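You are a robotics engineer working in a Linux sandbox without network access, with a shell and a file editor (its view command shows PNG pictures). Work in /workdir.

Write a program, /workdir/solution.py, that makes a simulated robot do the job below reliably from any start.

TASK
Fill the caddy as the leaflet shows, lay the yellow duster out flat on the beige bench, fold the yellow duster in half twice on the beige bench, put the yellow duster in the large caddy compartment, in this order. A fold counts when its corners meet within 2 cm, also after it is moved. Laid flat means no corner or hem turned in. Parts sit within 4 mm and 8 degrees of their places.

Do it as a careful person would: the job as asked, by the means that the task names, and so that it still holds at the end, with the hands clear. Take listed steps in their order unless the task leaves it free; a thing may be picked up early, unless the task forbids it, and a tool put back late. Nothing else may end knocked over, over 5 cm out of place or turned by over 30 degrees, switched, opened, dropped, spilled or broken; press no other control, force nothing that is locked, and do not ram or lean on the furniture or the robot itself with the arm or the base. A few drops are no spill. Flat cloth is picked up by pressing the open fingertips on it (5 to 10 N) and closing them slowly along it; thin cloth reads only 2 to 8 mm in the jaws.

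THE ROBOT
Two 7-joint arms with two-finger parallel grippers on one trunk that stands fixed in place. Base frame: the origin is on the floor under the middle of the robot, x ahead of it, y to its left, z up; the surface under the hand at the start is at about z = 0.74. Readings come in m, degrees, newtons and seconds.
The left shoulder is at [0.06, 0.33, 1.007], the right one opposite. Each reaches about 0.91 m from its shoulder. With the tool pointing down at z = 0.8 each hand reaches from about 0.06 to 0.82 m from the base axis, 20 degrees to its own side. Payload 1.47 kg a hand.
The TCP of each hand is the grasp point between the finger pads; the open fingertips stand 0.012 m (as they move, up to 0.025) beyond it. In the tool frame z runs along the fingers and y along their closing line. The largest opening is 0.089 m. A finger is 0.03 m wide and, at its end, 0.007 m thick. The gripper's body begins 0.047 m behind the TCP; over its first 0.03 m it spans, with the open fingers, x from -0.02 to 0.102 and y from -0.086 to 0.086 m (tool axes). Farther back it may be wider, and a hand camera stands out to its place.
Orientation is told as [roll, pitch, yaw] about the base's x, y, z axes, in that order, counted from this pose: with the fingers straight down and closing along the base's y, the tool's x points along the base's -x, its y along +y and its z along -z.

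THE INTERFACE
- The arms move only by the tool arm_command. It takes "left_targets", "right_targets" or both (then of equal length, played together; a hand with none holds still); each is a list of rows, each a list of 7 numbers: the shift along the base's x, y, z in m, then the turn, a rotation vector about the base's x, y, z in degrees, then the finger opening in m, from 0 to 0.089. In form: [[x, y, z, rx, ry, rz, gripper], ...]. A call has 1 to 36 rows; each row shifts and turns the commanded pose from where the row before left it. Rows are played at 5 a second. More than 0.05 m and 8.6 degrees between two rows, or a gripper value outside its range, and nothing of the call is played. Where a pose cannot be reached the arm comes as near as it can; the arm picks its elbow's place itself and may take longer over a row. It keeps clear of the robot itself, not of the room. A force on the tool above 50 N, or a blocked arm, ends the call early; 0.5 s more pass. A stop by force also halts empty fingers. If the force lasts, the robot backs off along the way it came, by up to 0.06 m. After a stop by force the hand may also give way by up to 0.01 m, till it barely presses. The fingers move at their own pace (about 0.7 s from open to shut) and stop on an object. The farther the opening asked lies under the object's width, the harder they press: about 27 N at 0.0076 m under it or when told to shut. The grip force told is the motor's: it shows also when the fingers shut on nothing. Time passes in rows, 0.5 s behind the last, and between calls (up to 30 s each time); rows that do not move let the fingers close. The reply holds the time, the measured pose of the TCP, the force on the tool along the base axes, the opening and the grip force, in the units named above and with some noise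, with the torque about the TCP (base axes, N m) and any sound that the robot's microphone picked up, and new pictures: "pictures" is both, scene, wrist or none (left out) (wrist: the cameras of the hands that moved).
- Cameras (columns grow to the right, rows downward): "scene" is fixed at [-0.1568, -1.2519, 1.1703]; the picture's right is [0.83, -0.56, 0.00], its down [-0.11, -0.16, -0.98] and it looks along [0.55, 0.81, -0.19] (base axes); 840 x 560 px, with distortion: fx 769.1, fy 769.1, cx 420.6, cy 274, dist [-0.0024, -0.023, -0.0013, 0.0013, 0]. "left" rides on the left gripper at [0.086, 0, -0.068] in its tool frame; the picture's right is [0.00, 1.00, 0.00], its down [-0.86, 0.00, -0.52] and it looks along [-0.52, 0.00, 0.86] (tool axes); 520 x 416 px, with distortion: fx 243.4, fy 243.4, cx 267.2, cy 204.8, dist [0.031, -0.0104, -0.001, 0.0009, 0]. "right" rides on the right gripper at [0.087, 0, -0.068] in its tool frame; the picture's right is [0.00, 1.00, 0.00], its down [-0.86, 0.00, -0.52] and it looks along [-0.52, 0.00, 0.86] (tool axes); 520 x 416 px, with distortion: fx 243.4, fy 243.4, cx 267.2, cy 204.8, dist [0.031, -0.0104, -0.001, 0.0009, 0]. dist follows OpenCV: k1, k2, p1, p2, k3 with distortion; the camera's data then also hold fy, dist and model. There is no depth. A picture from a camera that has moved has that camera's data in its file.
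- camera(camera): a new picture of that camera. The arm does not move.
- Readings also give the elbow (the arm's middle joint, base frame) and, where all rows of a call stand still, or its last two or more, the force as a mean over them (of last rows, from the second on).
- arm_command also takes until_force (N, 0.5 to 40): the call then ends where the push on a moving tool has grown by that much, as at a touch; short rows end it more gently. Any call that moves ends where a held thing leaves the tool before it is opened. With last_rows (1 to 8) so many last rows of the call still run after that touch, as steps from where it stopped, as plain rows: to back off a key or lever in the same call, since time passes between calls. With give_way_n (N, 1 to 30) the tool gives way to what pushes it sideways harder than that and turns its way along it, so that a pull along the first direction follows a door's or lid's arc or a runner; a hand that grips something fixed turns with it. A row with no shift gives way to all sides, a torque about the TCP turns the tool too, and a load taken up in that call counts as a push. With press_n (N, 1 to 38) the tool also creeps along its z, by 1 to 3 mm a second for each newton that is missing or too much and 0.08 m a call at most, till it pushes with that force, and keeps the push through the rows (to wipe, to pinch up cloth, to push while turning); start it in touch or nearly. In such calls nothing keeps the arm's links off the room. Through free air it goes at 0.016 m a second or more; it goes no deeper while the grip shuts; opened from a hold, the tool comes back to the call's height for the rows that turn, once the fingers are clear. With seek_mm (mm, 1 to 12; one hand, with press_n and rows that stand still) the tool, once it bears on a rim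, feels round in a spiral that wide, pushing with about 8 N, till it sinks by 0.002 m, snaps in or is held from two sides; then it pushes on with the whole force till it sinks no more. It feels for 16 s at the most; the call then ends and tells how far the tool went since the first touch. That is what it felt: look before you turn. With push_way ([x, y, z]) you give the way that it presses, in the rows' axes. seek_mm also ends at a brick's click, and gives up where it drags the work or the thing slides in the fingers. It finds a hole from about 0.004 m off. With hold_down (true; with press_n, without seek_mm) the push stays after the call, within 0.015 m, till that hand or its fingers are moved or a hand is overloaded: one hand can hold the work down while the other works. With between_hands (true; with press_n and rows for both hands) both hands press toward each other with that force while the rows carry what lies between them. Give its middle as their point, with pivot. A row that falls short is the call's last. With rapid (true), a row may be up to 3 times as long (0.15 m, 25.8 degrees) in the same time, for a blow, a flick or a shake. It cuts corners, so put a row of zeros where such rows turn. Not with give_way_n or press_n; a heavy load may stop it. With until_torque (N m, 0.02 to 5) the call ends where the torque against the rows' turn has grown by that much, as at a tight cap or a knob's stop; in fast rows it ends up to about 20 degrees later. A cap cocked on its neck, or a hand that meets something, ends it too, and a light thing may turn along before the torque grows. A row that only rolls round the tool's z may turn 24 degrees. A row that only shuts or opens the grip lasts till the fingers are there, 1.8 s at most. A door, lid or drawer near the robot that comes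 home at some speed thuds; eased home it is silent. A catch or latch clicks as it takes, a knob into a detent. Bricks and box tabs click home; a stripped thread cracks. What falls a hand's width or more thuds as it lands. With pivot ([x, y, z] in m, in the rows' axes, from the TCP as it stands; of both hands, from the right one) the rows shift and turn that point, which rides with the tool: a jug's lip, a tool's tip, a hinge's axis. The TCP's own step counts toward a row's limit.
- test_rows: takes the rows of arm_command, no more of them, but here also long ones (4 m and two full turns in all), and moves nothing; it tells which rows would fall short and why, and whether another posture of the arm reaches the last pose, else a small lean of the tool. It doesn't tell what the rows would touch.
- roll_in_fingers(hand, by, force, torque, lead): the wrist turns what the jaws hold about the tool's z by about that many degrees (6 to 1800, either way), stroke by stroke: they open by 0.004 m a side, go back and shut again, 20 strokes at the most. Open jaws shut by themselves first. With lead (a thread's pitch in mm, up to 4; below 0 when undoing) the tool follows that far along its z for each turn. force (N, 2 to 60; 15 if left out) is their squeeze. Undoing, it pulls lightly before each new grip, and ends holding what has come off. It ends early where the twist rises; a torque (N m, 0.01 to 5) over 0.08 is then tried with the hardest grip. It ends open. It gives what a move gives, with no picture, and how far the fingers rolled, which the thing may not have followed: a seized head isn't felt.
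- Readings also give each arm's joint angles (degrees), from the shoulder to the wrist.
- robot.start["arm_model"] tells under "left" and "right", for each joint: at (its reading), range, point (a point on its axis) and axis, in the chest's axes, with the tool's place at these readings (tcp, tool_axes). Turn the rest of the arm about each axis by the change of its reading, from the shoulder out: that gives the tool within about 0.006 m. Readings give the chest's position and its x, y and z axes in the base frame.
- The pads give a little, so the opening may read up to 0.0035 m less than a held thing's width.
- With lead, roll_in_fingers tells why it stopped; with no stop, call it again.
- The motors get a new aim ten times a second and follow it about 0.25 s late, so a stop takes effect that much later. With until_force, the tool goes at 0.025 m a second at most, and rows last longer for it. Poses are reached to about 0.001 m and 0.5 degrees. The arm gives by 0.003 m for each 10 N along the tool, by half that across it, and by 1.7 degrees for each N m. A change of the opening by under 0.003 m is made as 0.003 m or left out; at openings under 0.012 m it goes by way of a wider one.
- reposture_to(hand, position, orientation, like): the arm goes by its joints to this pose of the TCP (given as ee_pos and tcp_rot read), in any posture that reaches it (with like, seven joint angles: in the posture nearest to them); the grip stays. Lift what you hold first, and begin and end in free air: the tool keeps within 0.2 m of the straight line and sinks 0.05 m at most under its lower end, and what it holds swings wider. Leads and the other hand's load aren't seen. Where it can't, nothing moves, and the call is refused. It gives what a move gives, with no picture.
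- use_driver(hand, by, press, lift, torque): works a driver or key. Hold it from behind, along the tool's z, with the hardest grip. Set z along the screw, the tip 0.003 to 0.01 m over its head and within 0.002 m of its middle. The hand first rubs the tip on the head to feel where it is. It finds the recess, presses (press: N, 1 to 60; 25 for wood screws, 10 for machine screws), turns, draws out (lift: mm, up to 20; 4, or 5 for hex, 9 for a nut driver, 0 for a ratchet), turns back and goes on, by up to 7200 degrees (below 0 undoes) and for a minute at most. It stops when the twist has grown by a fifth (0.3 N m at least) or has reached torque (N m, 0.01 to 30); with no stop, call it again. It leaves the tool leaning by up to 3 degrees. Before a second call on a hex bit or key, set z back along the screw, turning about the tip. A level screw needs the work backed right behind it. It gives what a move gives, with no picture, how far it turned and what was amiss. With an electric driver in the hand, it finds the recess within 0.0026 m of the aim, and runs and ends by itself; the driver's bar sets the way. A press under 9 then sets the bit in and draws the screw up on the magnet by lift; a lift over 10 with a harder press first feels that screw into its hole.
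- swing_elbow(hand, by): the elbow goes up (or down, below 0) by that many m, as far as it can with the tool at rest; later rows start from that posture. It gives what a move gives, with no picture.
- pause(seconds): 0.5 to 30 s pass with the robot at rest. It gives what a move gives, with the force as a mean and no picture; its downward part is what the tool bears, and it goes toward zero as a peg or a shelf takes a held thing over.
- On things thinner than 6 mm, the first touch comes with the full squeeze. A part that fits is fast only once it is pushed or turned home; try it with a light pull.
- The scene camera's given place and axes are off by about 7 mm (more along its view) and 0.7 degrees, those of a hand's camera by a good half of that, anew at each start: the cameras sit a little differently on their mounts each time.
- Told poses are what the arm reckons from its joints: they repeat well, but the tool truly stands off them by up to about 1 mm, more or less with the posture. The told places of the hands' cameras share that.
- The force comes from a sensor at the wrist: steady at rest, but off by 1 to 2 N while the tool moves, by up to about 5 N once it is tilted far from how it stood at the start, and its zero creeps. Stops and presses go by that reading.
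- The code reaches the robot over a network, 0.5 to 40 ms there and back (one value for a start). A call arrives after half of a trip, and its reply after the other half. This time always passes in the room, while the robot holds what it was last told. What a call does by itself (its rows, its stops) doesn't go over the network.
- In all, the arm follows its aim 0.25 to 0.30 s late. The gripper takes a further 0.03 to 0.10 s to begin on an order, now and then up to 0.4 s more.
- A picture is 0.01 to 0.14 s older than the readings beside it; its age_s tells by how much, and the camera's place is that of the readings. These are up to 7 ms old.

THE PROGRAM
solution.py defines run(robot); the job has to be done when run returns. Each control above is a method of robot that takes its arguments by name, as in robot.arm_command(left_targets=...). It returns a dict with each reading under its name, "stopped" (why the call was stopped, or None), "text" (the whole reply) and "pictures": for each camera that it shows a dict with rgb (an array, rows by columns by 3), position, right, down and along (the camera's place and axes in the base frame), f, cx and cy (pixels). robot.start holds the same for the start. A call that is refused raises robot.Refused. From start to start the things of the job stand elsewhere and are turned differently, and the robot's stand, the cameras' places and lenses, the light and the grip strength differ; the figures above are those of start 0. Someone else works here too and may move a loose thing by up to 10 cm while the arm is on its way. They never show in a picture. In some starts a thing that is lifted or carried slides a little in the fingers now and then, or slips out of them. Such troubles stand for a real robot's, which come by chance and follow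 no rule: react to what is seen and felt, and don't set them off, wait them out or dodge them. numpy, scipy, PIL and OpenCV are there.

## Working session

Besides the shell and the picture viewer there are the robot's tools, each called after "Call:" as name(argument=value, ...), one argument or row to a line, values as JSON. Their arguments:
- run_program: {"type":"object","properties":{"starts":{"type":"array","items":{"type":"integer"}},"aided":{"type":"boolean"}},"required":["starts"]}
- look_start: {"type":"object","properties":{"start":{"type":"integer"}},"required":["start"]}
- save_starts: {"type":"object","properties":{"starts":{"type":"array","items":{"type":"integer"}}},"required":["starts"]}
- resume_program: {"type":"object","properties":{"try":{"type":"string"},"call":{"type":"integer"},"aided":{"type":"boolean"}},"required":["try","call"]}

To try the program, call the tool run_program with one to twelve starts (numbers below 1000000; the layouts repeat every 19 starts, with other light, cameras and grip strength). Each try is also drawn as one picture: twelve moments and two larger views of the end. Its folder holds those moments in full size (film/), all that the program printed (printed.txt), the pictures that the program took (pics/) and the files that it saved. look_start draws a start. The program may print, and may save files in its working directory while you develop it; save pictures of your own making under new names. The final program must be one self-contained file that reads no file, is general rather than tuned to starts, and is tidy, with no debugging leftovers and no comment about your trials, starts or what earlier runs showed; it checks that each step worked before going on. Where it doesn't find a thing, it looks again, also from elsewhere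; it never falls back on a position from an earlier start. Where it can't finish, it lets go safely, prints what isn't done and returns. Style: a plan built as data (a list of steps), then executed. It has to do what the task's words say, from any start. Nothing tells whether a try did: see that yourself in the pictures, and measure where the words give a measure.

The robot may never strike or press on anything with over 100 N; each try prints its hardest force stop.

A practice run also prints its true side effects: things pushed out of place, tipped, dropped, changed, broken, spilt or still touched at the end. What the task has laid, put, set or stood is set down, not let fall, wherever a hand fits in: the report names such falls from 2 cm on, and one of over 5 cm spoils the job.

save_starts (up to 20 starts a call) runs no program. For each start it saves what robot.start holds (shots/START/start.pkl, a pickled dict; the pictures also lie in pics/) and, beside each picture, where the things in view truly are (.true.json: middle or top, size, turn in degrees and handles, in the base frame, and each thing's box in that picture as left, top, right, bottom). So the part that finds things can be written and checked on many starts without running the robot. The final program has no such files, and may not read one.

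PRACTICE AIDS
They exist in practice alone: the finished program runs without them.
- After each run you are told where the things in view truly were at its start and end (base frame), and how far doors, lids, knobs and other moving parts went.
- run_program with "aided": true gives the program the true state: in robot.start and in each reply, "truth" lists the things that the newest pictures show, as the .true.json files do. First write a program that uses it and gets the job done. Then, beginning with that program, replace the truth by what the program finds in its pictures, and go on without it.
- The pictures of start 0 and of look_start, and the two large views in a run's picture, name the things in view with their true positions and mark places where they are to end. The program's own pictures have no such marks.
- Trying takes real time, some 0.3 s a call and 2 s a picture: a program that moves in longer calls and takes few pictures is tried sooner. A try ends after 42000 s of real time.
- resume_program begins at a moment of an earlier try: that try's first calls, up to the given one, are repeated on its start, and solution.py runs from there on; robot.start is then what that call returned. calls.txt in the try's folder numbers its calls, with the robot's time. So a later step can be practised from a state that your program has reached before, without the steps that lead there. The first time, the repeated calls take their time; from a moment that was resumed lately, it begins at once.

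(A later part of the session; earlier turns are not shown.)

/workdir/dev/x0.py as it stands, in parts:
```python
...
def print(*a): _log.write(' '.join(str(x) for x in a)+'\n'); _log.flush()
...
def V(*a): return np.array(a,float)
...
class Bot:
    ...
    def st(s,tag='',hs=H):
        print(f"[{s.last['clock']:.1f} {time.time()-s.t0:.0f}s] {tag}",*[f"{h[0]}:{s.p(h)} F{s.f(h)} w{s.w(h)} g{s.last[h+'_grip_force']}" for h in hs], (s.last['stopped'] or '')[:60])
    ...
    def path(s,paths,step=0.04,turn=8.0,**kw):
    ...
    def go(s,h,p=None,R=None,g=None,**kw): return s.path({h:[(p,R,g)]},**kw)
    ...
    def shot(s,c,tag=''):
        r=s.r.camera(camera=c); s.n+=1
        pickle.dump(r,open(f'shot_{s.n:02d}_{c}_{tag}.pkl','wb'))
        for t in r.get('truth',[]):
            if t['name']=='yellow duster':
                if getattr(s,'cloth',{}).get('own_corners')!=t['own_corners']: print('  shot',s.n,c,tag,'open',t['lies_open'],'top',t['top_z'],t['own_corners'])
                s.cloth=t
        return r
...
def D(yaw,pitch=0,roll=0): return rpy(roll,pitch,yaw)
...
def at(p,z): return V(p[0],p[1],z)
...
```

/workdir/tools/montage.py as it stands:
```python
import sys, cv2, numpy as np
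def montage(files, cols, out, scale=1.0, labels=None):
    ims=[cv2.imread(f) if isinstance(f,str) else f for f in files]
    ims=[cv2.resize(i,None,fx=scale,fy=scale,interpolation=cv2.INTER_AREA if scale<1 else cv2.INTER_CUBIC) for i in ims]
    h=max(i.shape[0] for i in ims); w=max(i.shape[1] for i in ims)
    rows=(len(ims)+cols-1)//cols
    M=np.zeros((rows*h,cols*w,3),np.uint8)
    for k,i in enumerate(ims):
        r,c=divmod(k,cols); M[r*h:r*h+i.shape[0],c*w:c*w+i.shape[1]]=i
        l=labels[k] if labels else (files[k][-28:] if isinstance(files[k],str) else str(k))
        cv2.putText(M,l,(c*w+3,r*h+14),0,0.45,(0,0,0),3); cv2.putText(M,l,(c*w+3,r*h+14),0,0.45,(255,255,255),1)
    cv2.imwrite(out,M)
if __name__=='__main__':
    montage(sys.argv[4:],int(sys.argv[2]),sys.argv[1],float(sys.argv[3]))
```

View /workdir/start0/pics/000_scene.png

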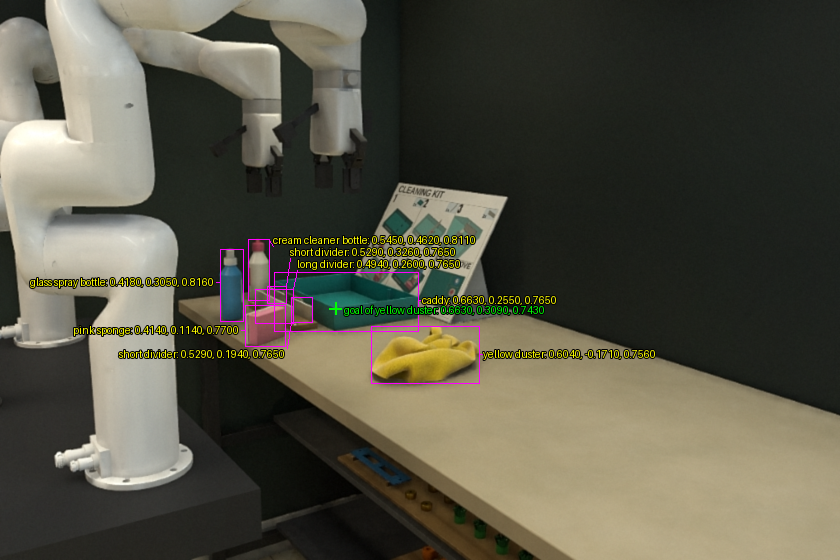

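```bash
cd /workdir; cat > tools/layouts.py <<'EOF'
import json,glob,numpy as np
def things(s):
    T={}
    for c in ('scene','left','right'):
        j=json.load(open(f'/workdir/shots/{s}/pics/000_{c}.true.json'))
        k=0
        for t in j['things']:
            n=t['name']
            key=n
            if n=='short divider':
                p=t.get('centre',t.get('top'))
                key=n+'%.2f'%p[1]
            T[key]=t
    return T
if __name__=='__main__':
    for s in range(19):
        T=things(s)
        print(s,' | '.join(f"{n[:9]} {t.get('centre',t.get('top'))[0]:.3f},{t.get('centre',t.get('top'))[1]:.3f},{t.get('yaw','')}" for n,t in sorted(T.items())))
EOF
python tools/layouts.py; cat shots/1/pics/000_left.true.json | head -c 3000
```

```text
0 beige ben 0.680,-0.430,-90.0 | caddy 0.663,0.255,-90.0 | cream cle 0.545,0.462,-123.0 | glass spr 0.418,0.305,104.0 | large cad 0.663,0.309,-90.0 | long divi 0.494,0.260,-90.0 | pink spon 0.414,0.114,27.0 | short div 0.529,0.194,-90.0 | short div 0.529,0.326,-90.0 | yellow du 0.604,-0.171,
1 beige ben 0.530,-0.280,-90.0 | caddy 0.520,0.410,-90.0 | cream cle 0.355,0.600,-24.0 | glass spr 0.267,0.348,-33.0 | large cad 0.520,0.464,-90.0 | leaflet 0.734,0.410,-90.0 | long divi 0.344,0.410,-90.0 | pink spon 0.293,0.475,-78.0 | short div 0.379,0.344,-90.0 | short div 0.379,0.476,-90.0 | yellow du 0.482,-0.068,
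2 beige ben 0.680,-0.230,-90.0 | caddy 0.670,0.460,-90.0 | cream cle 0.434,0.617,155.0 | glass spr 0.426,0.305,151.0 | large cad 0.670,0.514,-90.0 | long divi 0.494,0.460,-90.0 | pink spon 0.424,0.471,-117.0 | short div 0.529,0.394,-90.0 | short div 0.529,0.526,-90.0 | yellow du 0.633,0.038,
3 beige ben 0.580,-0.230,-90.0 | caddy 0.561,0.490,-89.0 | cream cle 0.339,0.668,144.0 | glass spr 0.333,0.311,-95.0 | large cad 0.560,0.544,-89.0 | leaflet 0.789,0.489,-88.0 | long divi 0.394,0.460,-90.0 | pink spon 0.331,0.466,-115.0 | short div 0.429,0.394,-90.0 | short div 0.429,0.526,-90.0 | yellow du 0.487,0.067,
4 beige ben 0.630,-0.330,-90.0 | caddy 0.615,0.353,-89.0 | cream cle 0.391,0.382,-74.0 | glass spr 0.370,0.515,87.0 | large cad 0.614,0.407,-89.0 | leaflet 0.834,0.360,-90.0 | long divi 0.444,0.360,-90.0 | pink spon 0.375,0.137,70.0 | short div 0.479,0.294,-90.0 | short div 0.479,0.426,-90.0 | yellow du 0.549,-0.035,
5 beige ben 0.730,-0.280,-90.0 | caddy 0.708,0.440,-89.0 | cream cle 0.463,0.535,-171.0 | glass spr 0.477,0.217,55.0 | large cad 0.708,0.494,-89.0 | long divi 0.544,0.410,-90.0 | pink spon 0.485,0.324,-73.0 | short div 0.579,0.344,-90.0 | short div 0.579,0.476,-90.0 | yellow du 0.657,-0.018,
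6 beige ben 0.530,-0.380,-90.0 | caddy 0.516,0.277,-91.0 | cream cle 0.266,0.286,172.0 | glass spr 0.266,0.065,151.0 | large cad 0.516,0.331,-91.0 | leaflet 0.734,0.310,-90.0 | long divi 0.344,0.310,-90.0 | pink spon 0.302,0.515,37.0 | short div 0.379,0.244,-90.0 | short div 0.379,0.376,-90.0 | yellow du 0.484,-0.109,
7 beige ben 0.680,-0.330,-90.0 | caddy 0.650,0.412,-89.0 | cream cle 0.429,0.312,-50.0 | glass spr 0.388,0.132,117.0 | large cad 0.649,0.466,-89.0 | long divi 0.494,0.360,-90.0 | pink spon 0.425,0.469,-73.0 | short div 0.529,0.294,-90.0 | short div 0.529,0.426,-90.0 | yellow du 0.572,-0.124,
8 beige ben 0.730,-0.280,-90.0 | caddy 0.720,0.410,-90.0 | cream cle 0.464,0.323,174.0 | glass spr 0.494,0.250,73.0 | large cad 0.720,0.464,-90.0 | long divi 0.544,0.410,-90.0 | pink spon 0.468,0.408,-100.0 | short div 0.579,0.344,-90.0 | short div 0.579,0.476,-90.0 | yellow du 0.698,0.001,
9 beige ben 0.580,-0.330,-90.0 | caddy 0.562,0.346,-89.0 | cream cle 0.401,0.561,145.0 | glass spr 0.318,0.144,154.0 | large cad 0.561,0.400,-89.0 | leaflet 0.784,0.344,-91.0 | long divi 0.394,0.360,-90.0 | pink spon 0.344,0.295,-81.0 | short div 0.429,0.294,-90.0 | short div 0.429,0.426,-90.0 | yellow du 0.504,-0.068,
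10 beige ben 0.730,-0.280,-90.0 | caddy 0.712,0.426,-92.0 | cream cle 0.522,0.608,111.0 | glass spr 0.473,0.320,35.0 | large cad 0.714,0.480,-92.0 | long divi 0.544,0.410,-90.0 | pink spon 0.476,0.415,-88.0 | short div 0.579,0.344,-90.0 | short div 0.579,0.476,-90.0 | yellow du 0.682,-0.030,
11 beige ben 0.630,-0.280,-90.0 | caddy 0.620,0.410,-90.0 | cream cle 0.448,0.591,69.0 | glass spr 0.387,0.310,-43.0 | large cad 0.620,0.464,-90.0 | leaflet 0.834,0.410,-90.0 | long divi 0.444,0.410,-90.0 | pink spon 0.396,0.421,-100.0 | short div 0.479,0.344,-90.0 | short div 0.479,0.476,-90.0 | yellow du 0.525,-0.057,
12 beige ben 0.680,-0.330,-90.0 | caddy 0.670,0.360,-90.0 | cream cle 0.420,0.539,-168.0 | glass spr 0.592,0.572,-27.0 | large cad 0.670,0.414,-90.0 | long divi 0.494,0.360,-90.0 | pink spon 0.424,0.184,-71.0 | short div 0.529,0.294,-90.0 | short div 0.529,0.426,-90.0 | yellow du 0.630,-0.079,
13 beige ben 0.580,-0.230,-90.0 | caddy 0.570,0.460,-90.0 | cream cle 0.338,0.617,-140.0 | glass spr 0.332,0.344,164.0 | large cad 0.570,0.514,-90.0 | leaflet 0.790,0.447,-90.0 | long divi 0.394,0.460,-90.0 | pink spon 0.333,0.425,161.0 | short div 0.429,0.394,-90.0 | short div 0.429,0.526,-90.0 | yellow du 0.463,0.045,
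14 beige ben 0.530,-0.230,-90.0 | caddy 0.520,0.460,-90.0 | cream cle 0.338,0.665,-159.0 | glass spr 0.273,0.223,-165.0 | large cad 0.520,0.514,-90.0 | leaflet 0.734,0.460,-90.0 | long divi 0.344,0.460,-90.0 | pink spon 0.282,0.423,104.0 | short div 0.379,0.394,-90.0 | short div 0.379,0.526,-90.0 | yellow du 0.482,0.011,
15 beige ben 0.630,-0.280,-90.0 | caddy 0.620,0.410,-90.0 | cream cle 0.452,0.600,1.0 | glass spr 0.393,0.277,11.0 | large cad 0.620,0.464,-90.0 | long divi 0.444,0.410,-90.0 | pink spon 0.375,0.453,114.0 | short div 0.479,0.344,-90.0 | short div 0.479,0.476,-90.0 | yellow du 0.498,-0.036,
16 beige ben 0.530,-0.180,-90.0 | caddy 0.520,0.510,-90.0 | cream cle 0.278,0.668,-139.0 | glass spr 0.271,0.252,86.0 | large cad 0.520,0.564,-90.0 | leaflet 0.734,0.510,-90.0 | long divi 0.344,0.510,-90.0 | pink spon 0.374,0.703,97.0 | short div 0.379,0.444,-90.0 | short div 0.379,0.576,-90.0 | yellow du 0.469,0.072,
17 beige ben 0.530,-0.330,-90.0 | caddy 0.513,0.381,-91.0 | cream cle 0.282,0.455,11.0 | glass spr 0.290,0.200,93.0 | large cad 0.514,0.435,-91.0 | leaflet 0.736,0.365,-90.0 | long divi 0.344,0.360,-90.0 | pink spon 0.294,0.306,-90.0 | short div 0.379,0.294,-90.0 | short div 0.379,0.426,-90.0 | yellow du 0.421,-0.046,
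18 beige ben 0.680,-0.330,-90.0 | caddy 0.660,0.400,-88.0 | cream cle 0.502,0.583,12.0 | glass spr 0.420,0.340,-147.0 | large cad 0.658,0.454,-88.0 | long divi 0.494,0.360,-90.0 | pink spon 0.426,0.461,109.0 | short div 0.529,0.294,-90.0 | short div 0.529,0.426,-90.0 | yellow du 0.647,-0.094,
{"time_s": 0.0, "things": [{"name": "caddy", "centre": [0.52, 0.41, 0.765], "size": [0.306, 0.206, 0.05], "yaw": -90.0, "tilt": 0, "foot_top_z": [0.74, 0.79], "box": [53, 141, 332, 285]}, {"name": "long divider", "centre": [0.344, 0.41, 0.765], "size": [0.199, 0.003, 0.044], "yaw": -90.0, "tilt": 0, "foot_top_z": [0.743, 0.787], "box": [76, 75, 286, 84]}, {"name": "short divider", "centre": [0.379, 0.476, 0.765], "size": [0.097, 0.003, 0.044], "yaw": -90.0, "tilt": 1, "foot_top_z": [0.743, 0.787], "box": [205, 112, 299, 122]}, {"name": "short divider", "centre": [0.379, 0.344, 0.765], "size": [0.097, 0.003, 0.044], "yaw": -90.0, "tilt": 1, "foot_top_z": [0.743, 0.787], "box": [76, 111, 182, 121]}, {"name": "glass spray bottle", "centre": [0.267, 0.348, 0.816], "size": [0.046, 0.046, 0.152], "yaw": -33.0, "tilt": 0, "foot_top_z": [0.74, 0.892], "box": [34, -12, 141, 14]}, {"name": "cream cleaner bottle", "centre": [0.355, 0.6, 0.811], "size": [0.05, 0.046, 0.142], "yaw": -24.0, "tilt": 0, "foot_top_z": [0.74, 0.882], "box": [340, 62, 449, 134]}, {"name": "pink sponge", "centre": [0.293, 0.475, 0.77], "size": [0.084, 0.03, 0.06], "yaw": -78.0, "tilt": 0, "foot_top_z": [0.74, 0.8], "box": [193, -11, 301, 48]}, {"name": "yellow duster", "centre": [0.482, -0.068, 0.754], "corners": [[0.347, -0.067, 0.741], [0.425, -0.22, 0.741], [0.602, -0.037, 0.76], [0.517, 0.028, 0.757]], "top_z": 0.792, "own_corners": [[0.515, 0.018, 0.741], [0.594, -0.031, 0.745], [0.425, -0.22, 0.741], [0.361, 0.004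, 0.741]], "lies_open": 0.4}, {"name": "beige bench", "top": [0.53, -0.28, 0.74], "size": [1.91, 0.6], "yaw": -90.0}, {"name": "large caddy compartment", "top": [0.52, 0.464, 0.743], "size": [0.19, 0.196], "yaw": -90.0}, {"name": "leaflet", "centre": [0.734, 0.41, 0.873], "size": [0.42, 0.193, 0.265], "yaw": -90.0, "tilt": 0, "foot_top_z": [0.74, 1.005], "box": [66, 268, 362, 420]}]}
```

```bash
cd /workdir; python tools/shots.py 002 3 1.0; ls runs/002_start1; cat tools/shots.py
```

```text
calls.txt
film
film.png
pics
printed.txt
shot_01_left_.pkl
shot_02_left_.pkl
shot_03_left_.pkl
shot_04_left_.pkl
shot_05_left_.pkl
shot_06_left_.pkl
shot_07_left_.pkl
shot_08_left_.pkl
shot_09_left_.pkl
shot_10_left_.pkl
shot_11_left_.pkl
solution.py
import sys,glob,pickle,cv2,os
sys.path.insert(0,'/workdir/tools')
from montage import montage
run=sys.argv[1]
if run=='last': run=sorted(glob.glob('/workdir/runs/*/'))[-1]
else: run=sorted(glob.glob(f'/workdir/runs/{run}*/'))[-1]
cols=int(sys.argv[2]); sc=float(sys.argv[3])
fs=sorted(glob.glob(run+'/shot_*.pkl'))
if len(sys.argv)>4:
    idx=eval('['+sys.argv[4]+']'); fs=[f for f in fs if int(os.path.basename(f).split('_')[1]) in idx]
ims=[];labs=[]
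for f in fs:
    r=pickle.load(open(f,'rb'))
    for c,p in r['pictures'].items():
        i=p['rgb'][:,:,::-1].copy()
        if c=='scene': i=cv2.resize(i,(624,416),interpolation=cv2.INTER_AREA)[:,52:572]
        ims.append(i); labs.append(os.path.basename(f)[5:-4])
montage(ims,cols,'/workdir/viz/m.png',sc,labs)
```

View /workdir/viz/m.png

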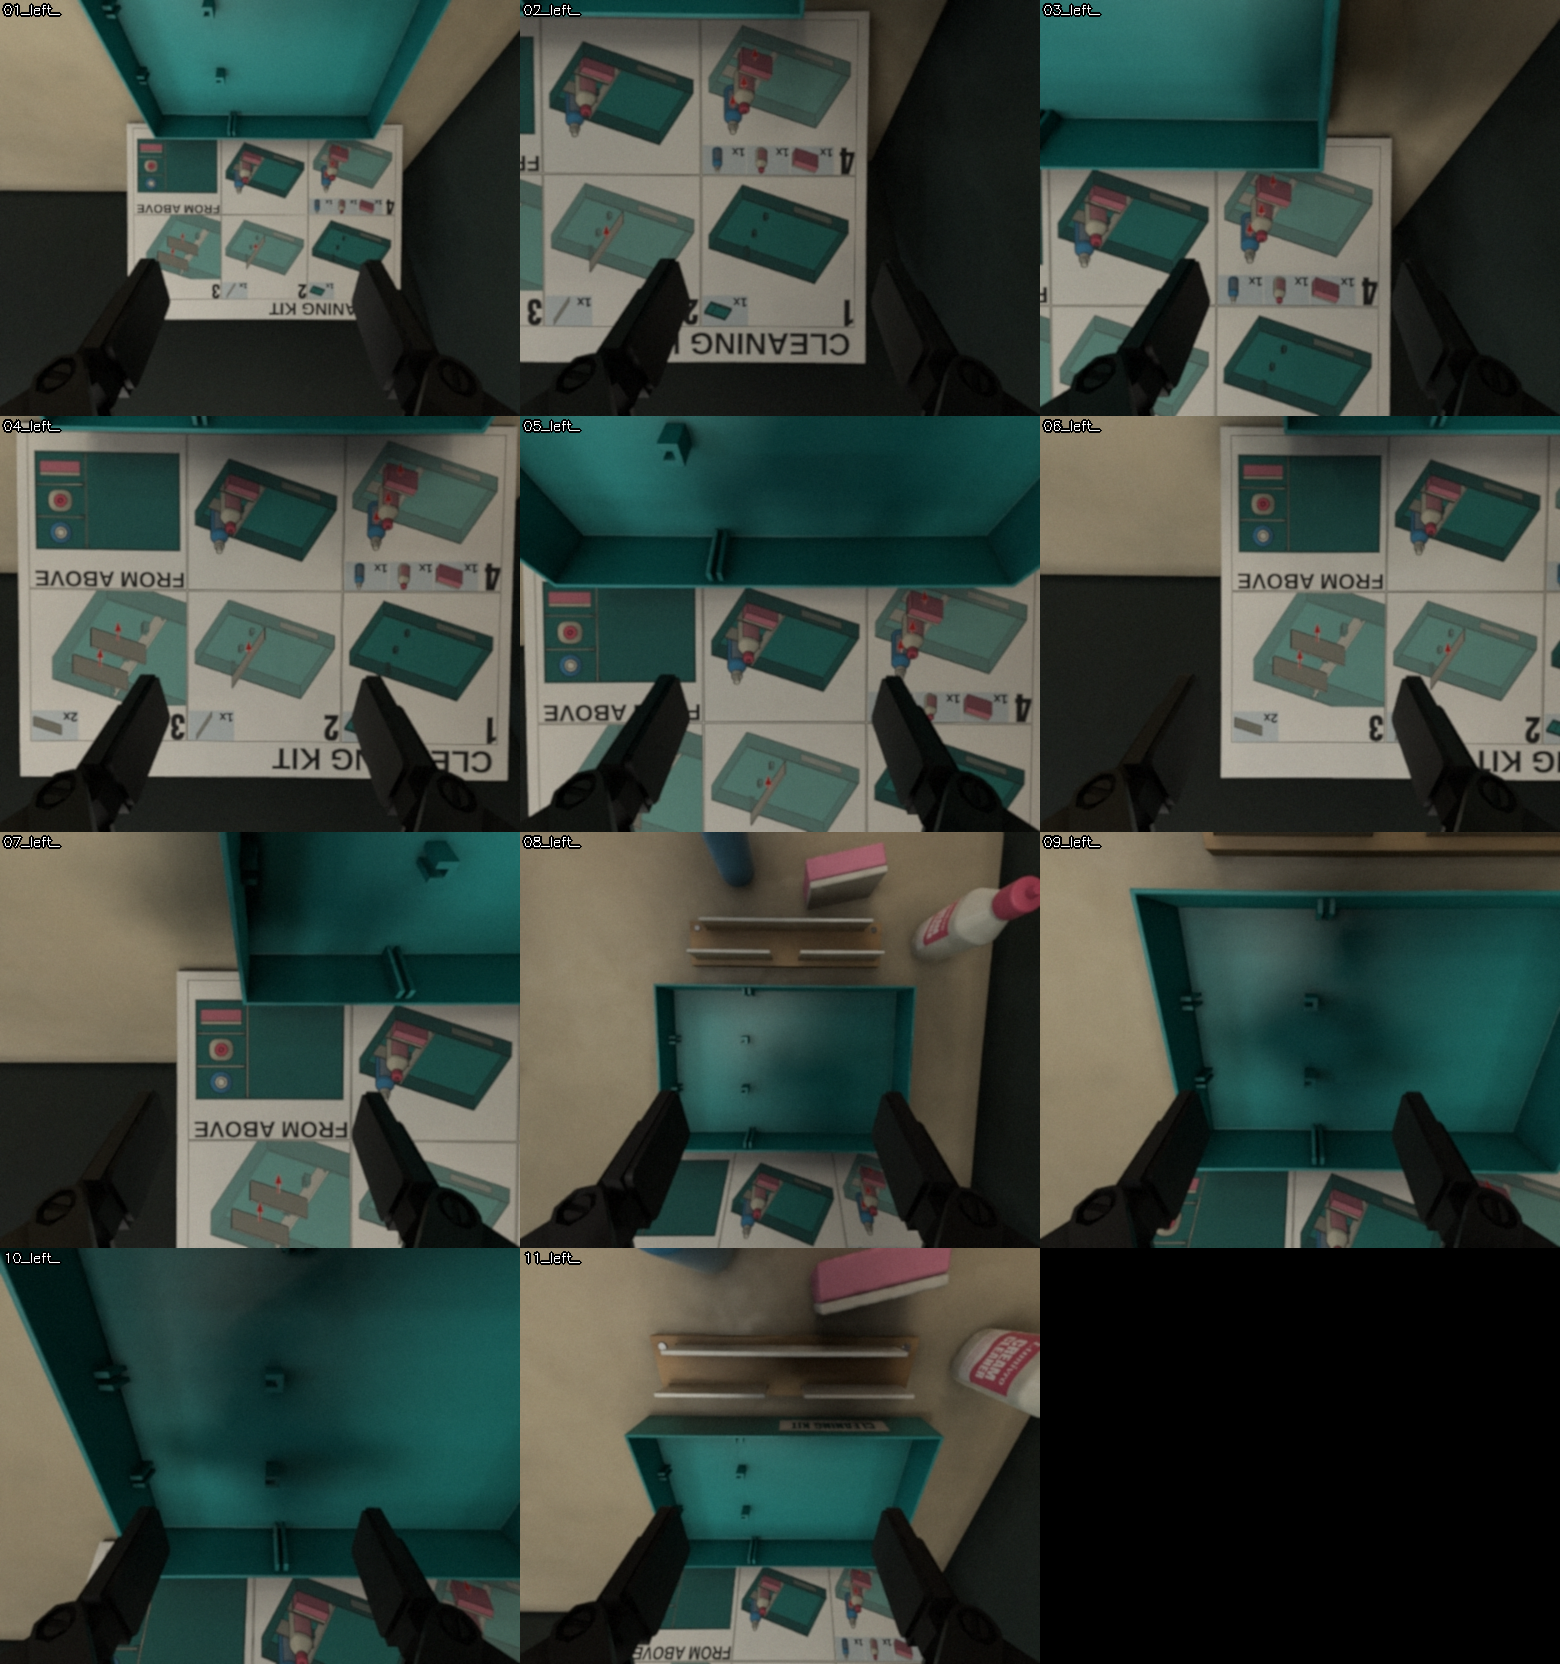

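```bash
cd /workdir; cat > dev/e.py <<'EOF'
CAM=V(0.086,0,-0.068)
def camat(c,R): return np.array(c)-R@CAM
def run(robot):
    b=Bot(robot); L='left'
    b.go(L,[0.45,0.35,1.05],D(180),0.089)
    def look(c,R,tag,g=None):
        p=camat(c,R); z=max(b.p(L)[2],p[2],0.93)
        b.path({L:[(at(b.p(L),z),),(at(p,z),R,g),(p,)]}); b.shot(L,tag); b.st(tag,[L])
    # ribs of the long divider (back, front), posts, end-wall ribs
    look([0.61,0.363,0.885],D(180),'ribback')
    look([0.58,0.33,0.885],D(180),'ribback2')
    look([0.50,0.363,0.885],D(180),'posts')
    look([0.553,0.275,0.885],D(90),'endrib')
    look([0.52,0.31,0.885],D(90),'endrib2')
    look([0.487,0.35,0.885],D(90),'post')
    look([0.487,0.37,0.885],D(270),'post270')
    look([0.52,0.41,0.91],D(270,0),'side')
    look([0.52,0.36,0.96],D(90,31),'top90')
    look([0.52,0.36,0.96],D(180,31),'top180')
    look([0.52,0.36,0.96],D(270,31),'top270')
    # leaflet plan
    look([0.58,0.28,0.96],D(180,60),'leaf')
    # rack and things
    look([0.37,0.41,1.04],D(90,31),'rack90')
    look([0.40,0.24,0.92],D(90,0),'rackside')
    look([0.36,0.15,0.90],D(90,-20),'things')
    # gripper outline from the right hand
    b.go(L,at(b.p(L),1.0)); b.go(L,[0.45,0.15,0.90],D(180),0.089)
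    R=D(90,-45); b.go('right',camat([0.45,-0.13,1.02],R),R,0.089)
    for yaw,g in ((180,0.089),(270,0.089),(270,0.04),(270,0.0)):
        b.path({L:[(None,D(yaw),g),(None,None,g),(None,None,g),(None,None,g)]}); b.shot('right',f'grip{yaw}_{g}'); b.st()
        pickle.dump((b.p(L),b.R(L)),open(f'pose_{b.n}.pkl','wb'))
EOF
cat dev/x0.py dev/e.py > solution.py
```

```text
(no output)
```

Call:
run_program(
  starts=[1],
  aided=true,
)

```text
start 1: the program ran to its end; ended at 68 s after 42 calls; force stops 0; side effects: none; picture: runs/015_start1/film.png
truly, at the start (base frame, m): caddy middle [0.52, 0.41, 0.765], turned -90.0 degrees; long divider middle [0.344, 0.41, 0.765], turned -90.0 degrees; short divider middle [0.379, 0.476, 0.765], turned -90.0 degrees; short divider middle [0.379, 0.344, 0.765], turned -90.0 degrees; glass spray bottle middle [0.267, 0.348, 0.816], turned -33.0 degrees; cream cleaner bottle middle [0.355, 0.6, 0.811], turned -24.0 degrees; pink sponge middle [0.293, 0.475, 0.77], turned -78.0 degrees; yellow duster middle [0.482, -0.068, 0.754], its own corners [[0.515, 0.018, 0.741], [0.594, -0.031, 0.745], [0.425, -0.22, 0.741], [0.361, 0.004, 0.741]], 40% lying open; beige bench top [0.53, -0.28, 0.74], turned -90.0 degrees; large caddy compartment top [0.52, 0.464, 0.743], turned -90.0 degrees; leaflet middle [0.734, 0.41, 0.873], turned -90.0 degrees
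truly, at the end (base frame, m): caddy middle [0.52, 0.41, 0.765], turned -90.0 degrees; long divider middle [0.344, 0.41, 0.765], turned -90.0 degrees; short divider middle [0.379, 0.476, 0.765], turned -90.0 degrees; short divider middle [0.379, 0.344, 0.765], turned -90.0 degrees; glass spray bottle middle [0.267, 0.348, 0.816], turned -33.0 degrees; cream cleaner bottle middle [0.355, 0.6, 0.811], turned -24.0 degrees; pink sponge middle [0.293, 0.475, 0.77], turned -78.0 degrees; yellow duster middle [0.482, -0.068, 0.754], its own corners [[0.515, 0.018, 0.741], [0.594, -0.031, 0.745], [0.425, -0.22, 0.741], [0.361, 0.004, 0.741]], 40% lying open; beige bench top [0.53, -0.28, 0.74], turned -90.0 degrees; large caddy compartment top [0.52, 0.464, 0.743], turned -90.0 degrees; leaflet middle [0.734, 0.41, 0.873], turned -90.0 degrees
```

```bash
cd /workdir; cat runs/015_start1/log.txt | cut -c1-250; python tools/shots.py 015 4 0.9
```

```text
  shot 1 left ribback open 0.4 top 0.792 [[0.515, 0.018, 0.741], [0.594, -0.031, 0.745], [0.425, -0.22, 0.741], [0.361, 0.004, 0.741]]
[7.5 5s] ribback l:[0.5245 0.3626 0.8179] F[ 0.   0.6 -0.2] w0.0888 g0.0 
[9.7 7s] ribback2 l:[0.4932 0.3301 0.8162] F[-0.2 -0.1  0.4] w0.0888 g0.2 
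[12.1 10s] posts l:[0.4138 0.3633 0.8166] F[-0.1  0.1  0. ] w0.0888 g0.1 
[16.2 13s] endrib l:[0.5542 0.3605 0.8173] F[0. 0. 0.] w0.0888 g0.0 
[18.4 15s] endrib2 l:[0.519  0.3963 0.8162] F[ 0.3  0.  -0.4] w0.0888 g0.1 
[20.6 17s] post l:[0.4875 0.436  0.8177] F[ 0.1 -0.2  0.2] w0.0888 g0.0 
[26.9 22s] post270 l:[0.4878 0.2841 0.8162] F[0.2 0.1 0.1] w0.0888 g0.0 
[29.4 24s] side l:[0.5189 0.3244 0.8417] F[-0.1  0.   0.1] w0.0888 g0.2 
[35.5 28s] top90 l:[0.5198 0.3973 0.8584] F[ 0.1 -0.3  0.7] w0.0888 g0.0 
[39.5 31s] top180 l:[0.4813 0.3597 0.857 ] F[-0.3 -0.1 -0.2] w0.0888 g0.1 
[43.5 34s] top270 l:[0.5195 0.3208 0.8568] F[ 0.6 -0.3 -0.2] w0.0888 g0.0 
[48.0 37s] leaf l:[0.5959 0.2806 0.8513] F[-0.2 -0.5 -0.4] w0.0888 g0.1 
[52.4 41s] rack90 l:[0.3699 0.4488 0.9377] F[-0.1 -0.2  0.1] w0.0888 g0.1 
[55.1 43s] rackside l:[0.3995 0.3257 0.8519] F[0.  0.1 0. ] w0.0888 g0.1 
MOVE left [0.36   0.2541 0.8655] [0.0121 0.0211 0.0652] None ['left hand out of reach, approached as far as the arm can: row 5 (row 5: the arm would meet the other arm; short by 0.024 m and 6.0 degrees)'] [88.3, 18.7, -78.7, 118.8, -174.7, -59.7, 96.
[56.7 44s] things l:[0.3721 0.2752 0.9307] F[ 0.   0.4 -0.2] w0.0888 g0.0 
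MOVE left [0.45 0.15 0.9 ] [-0.0199  0.0312  0.0252] None ['left hand out of reach, approached as far as the arm can: row 10 (row 10: the arm would meet the other arm; short by 0.015 m and 8.0 degrees)'] [77.9, 48.0, -85.9, 104.9, -133.7, -75.8, 137.
MOVE right [ 0.45   -0.0211  1.0327] [-0.045   0.0527  0.0221] None ['right hand out of reach, approached as far as the arm can: row 10 (row 10: the arm would meet the other arm; short by 0.002 m and 6.0 degrees)'] [40.2, -2.7, 2.3, 108.1, 9.7, 66.9,
[64.5 51s]  l:[0.4302 0.1815 0.9255] F[-0.1  0.1  0. ] w0.0888 g0.0 r:[0.4049 0.0319 1.0546] F[0.  0.5 0. ] w0.0888 g0.1 
[65.9 52s]  l:[0.4299 0.1817 0.925 ] F[ 0.  -0.2  0. ] w0.0888 g0.1 r:[0.4049 0.0319 1.0546] F[0. 0. 0.] w0.0888 g0.0 
[67.2 53s]  l:[0.4299 0.1817 0.925 ] F[ 0.2 -0.3 -0.2] w0.0405 g0.0 r:[0.4049 0.0319 1.0546] F[-0.2  0.2 -0.3] w0.0888 g0.1 
[68.0 55s]  l:[0.4299 0.1817 0.925 ] F[ 0.  -0.2  0. ] w0.0 g15.4 r:[0.4048 0.0319 1.0546] F[-0.1  0.2  0. ] w0.0888 g0.1 
```

View /workdir/viz/m.png

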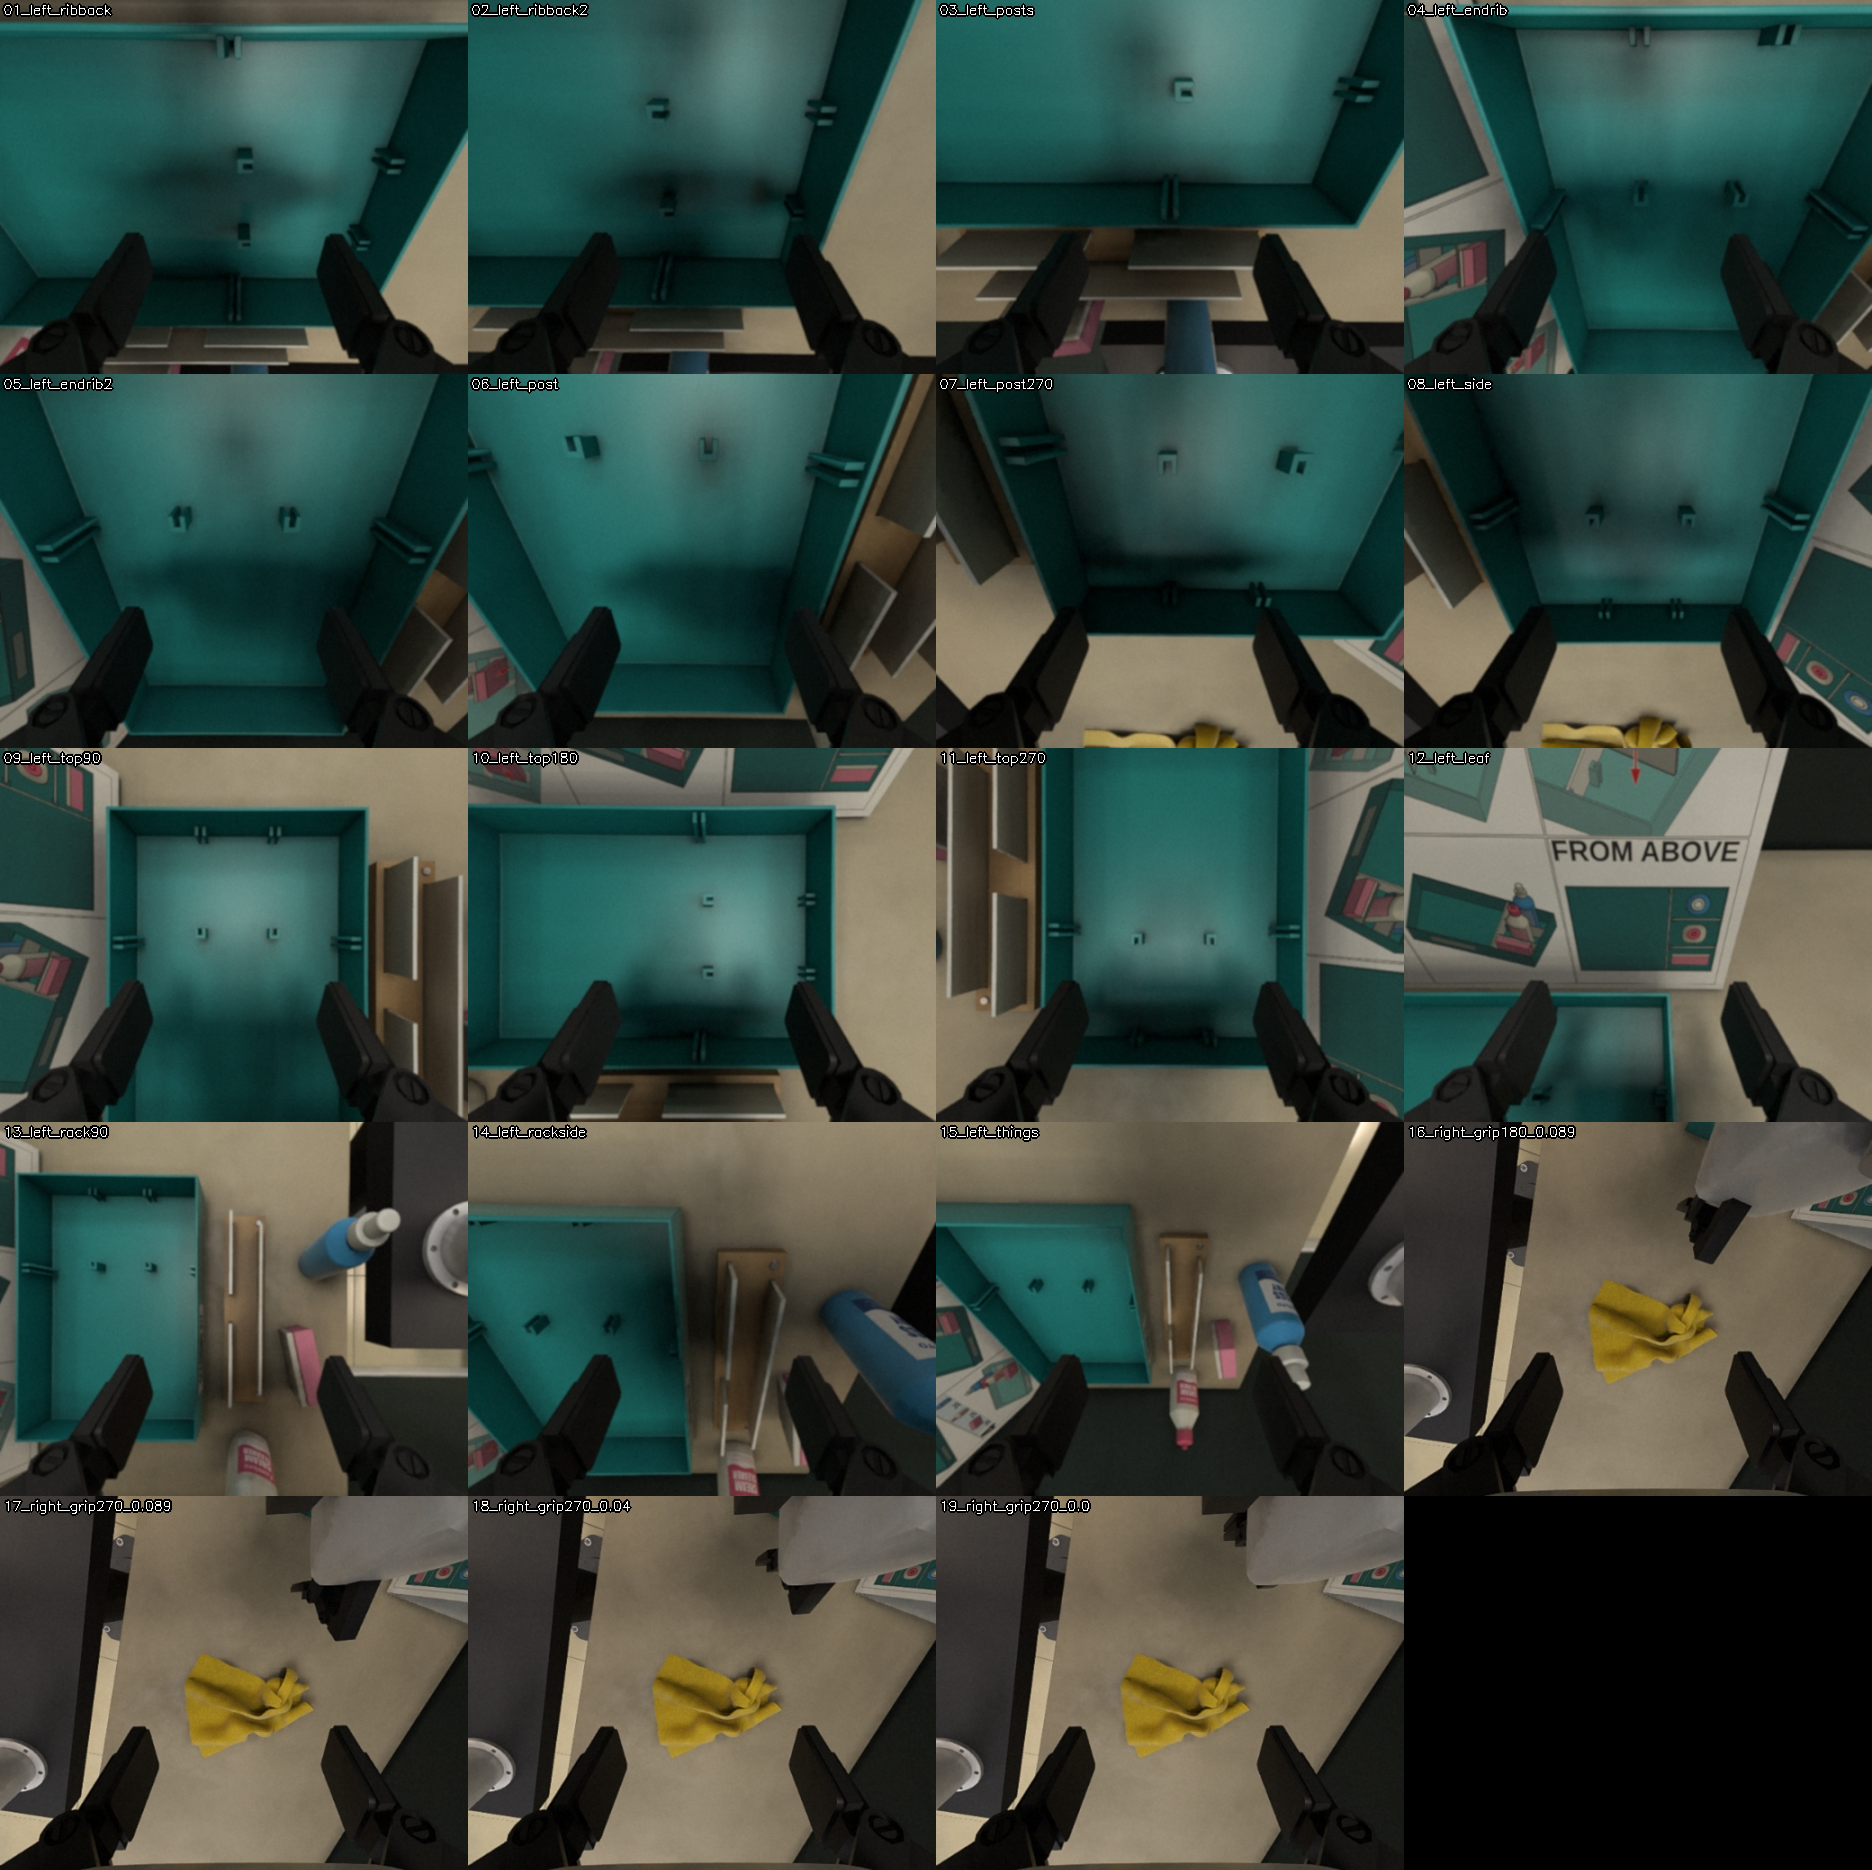

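```bash
cd /workdir; cat > /tmp/z.py <<'EOF'
import pickle,glob,cv2,numpy as np,sys
sys.path.insert(0,'tools'); from montage import montage
def L(i): return pickle.load(open(glob.glob(f'runs/015_start1/shot_{i:02d}*')[0],'rb'))['pictures']['left']
p=L(1); print({k:v for k,v in p.items() if k!='rgb'})
ims=[]
for i,(u,v) in [(1,(254,50)),(1,(262,330)),(1,(430,178)),(3,(275,100)),(3,(260,220)),(4,(262,40)),(5,(55,190)),(6,(405,105)),(7,(105,85)),(7,(262,98)),(14,(300,190)),(9,(460,150))]:
    im=L(i)['rgb'][:,:,::-1]; c=cv2.getRectSubPix(np.ascontiguousarray(im),(80,80),(u,v)).astype(np.float32)
    c=np.clip((c/c.max())**0.7*255,0,255).astype(np.uint8)
    ims.append(cv2.resize(c,None,fx=5,fy=5,interpolation=cv2.INTER_CUBIC))
montage(ims,4,'viz/m.png',1.0,[str(i) for i in range(12)])
EOF
python /tmp/z.py
```

```text
{'position': array([0.6109, 0.3635, 0.8837]), 'right': array([ 4.e-04, -1.e+00, -4.e-04]), 'down': array([-8.573e-01, -5.000e-04,  5.148e-01]), 'along': array([-5.148e-01,  2.000e-04, -8.573e-01]), 'f': 243.4, 'cx': 267.2, 'cy': 204.8, 'fy': 243.4, 'dist': array([ 0.031 , -0.0104, -0.001 ,  0.0009,  0.    ]), 'model': 'radial', 'age_s': 0.05}
```

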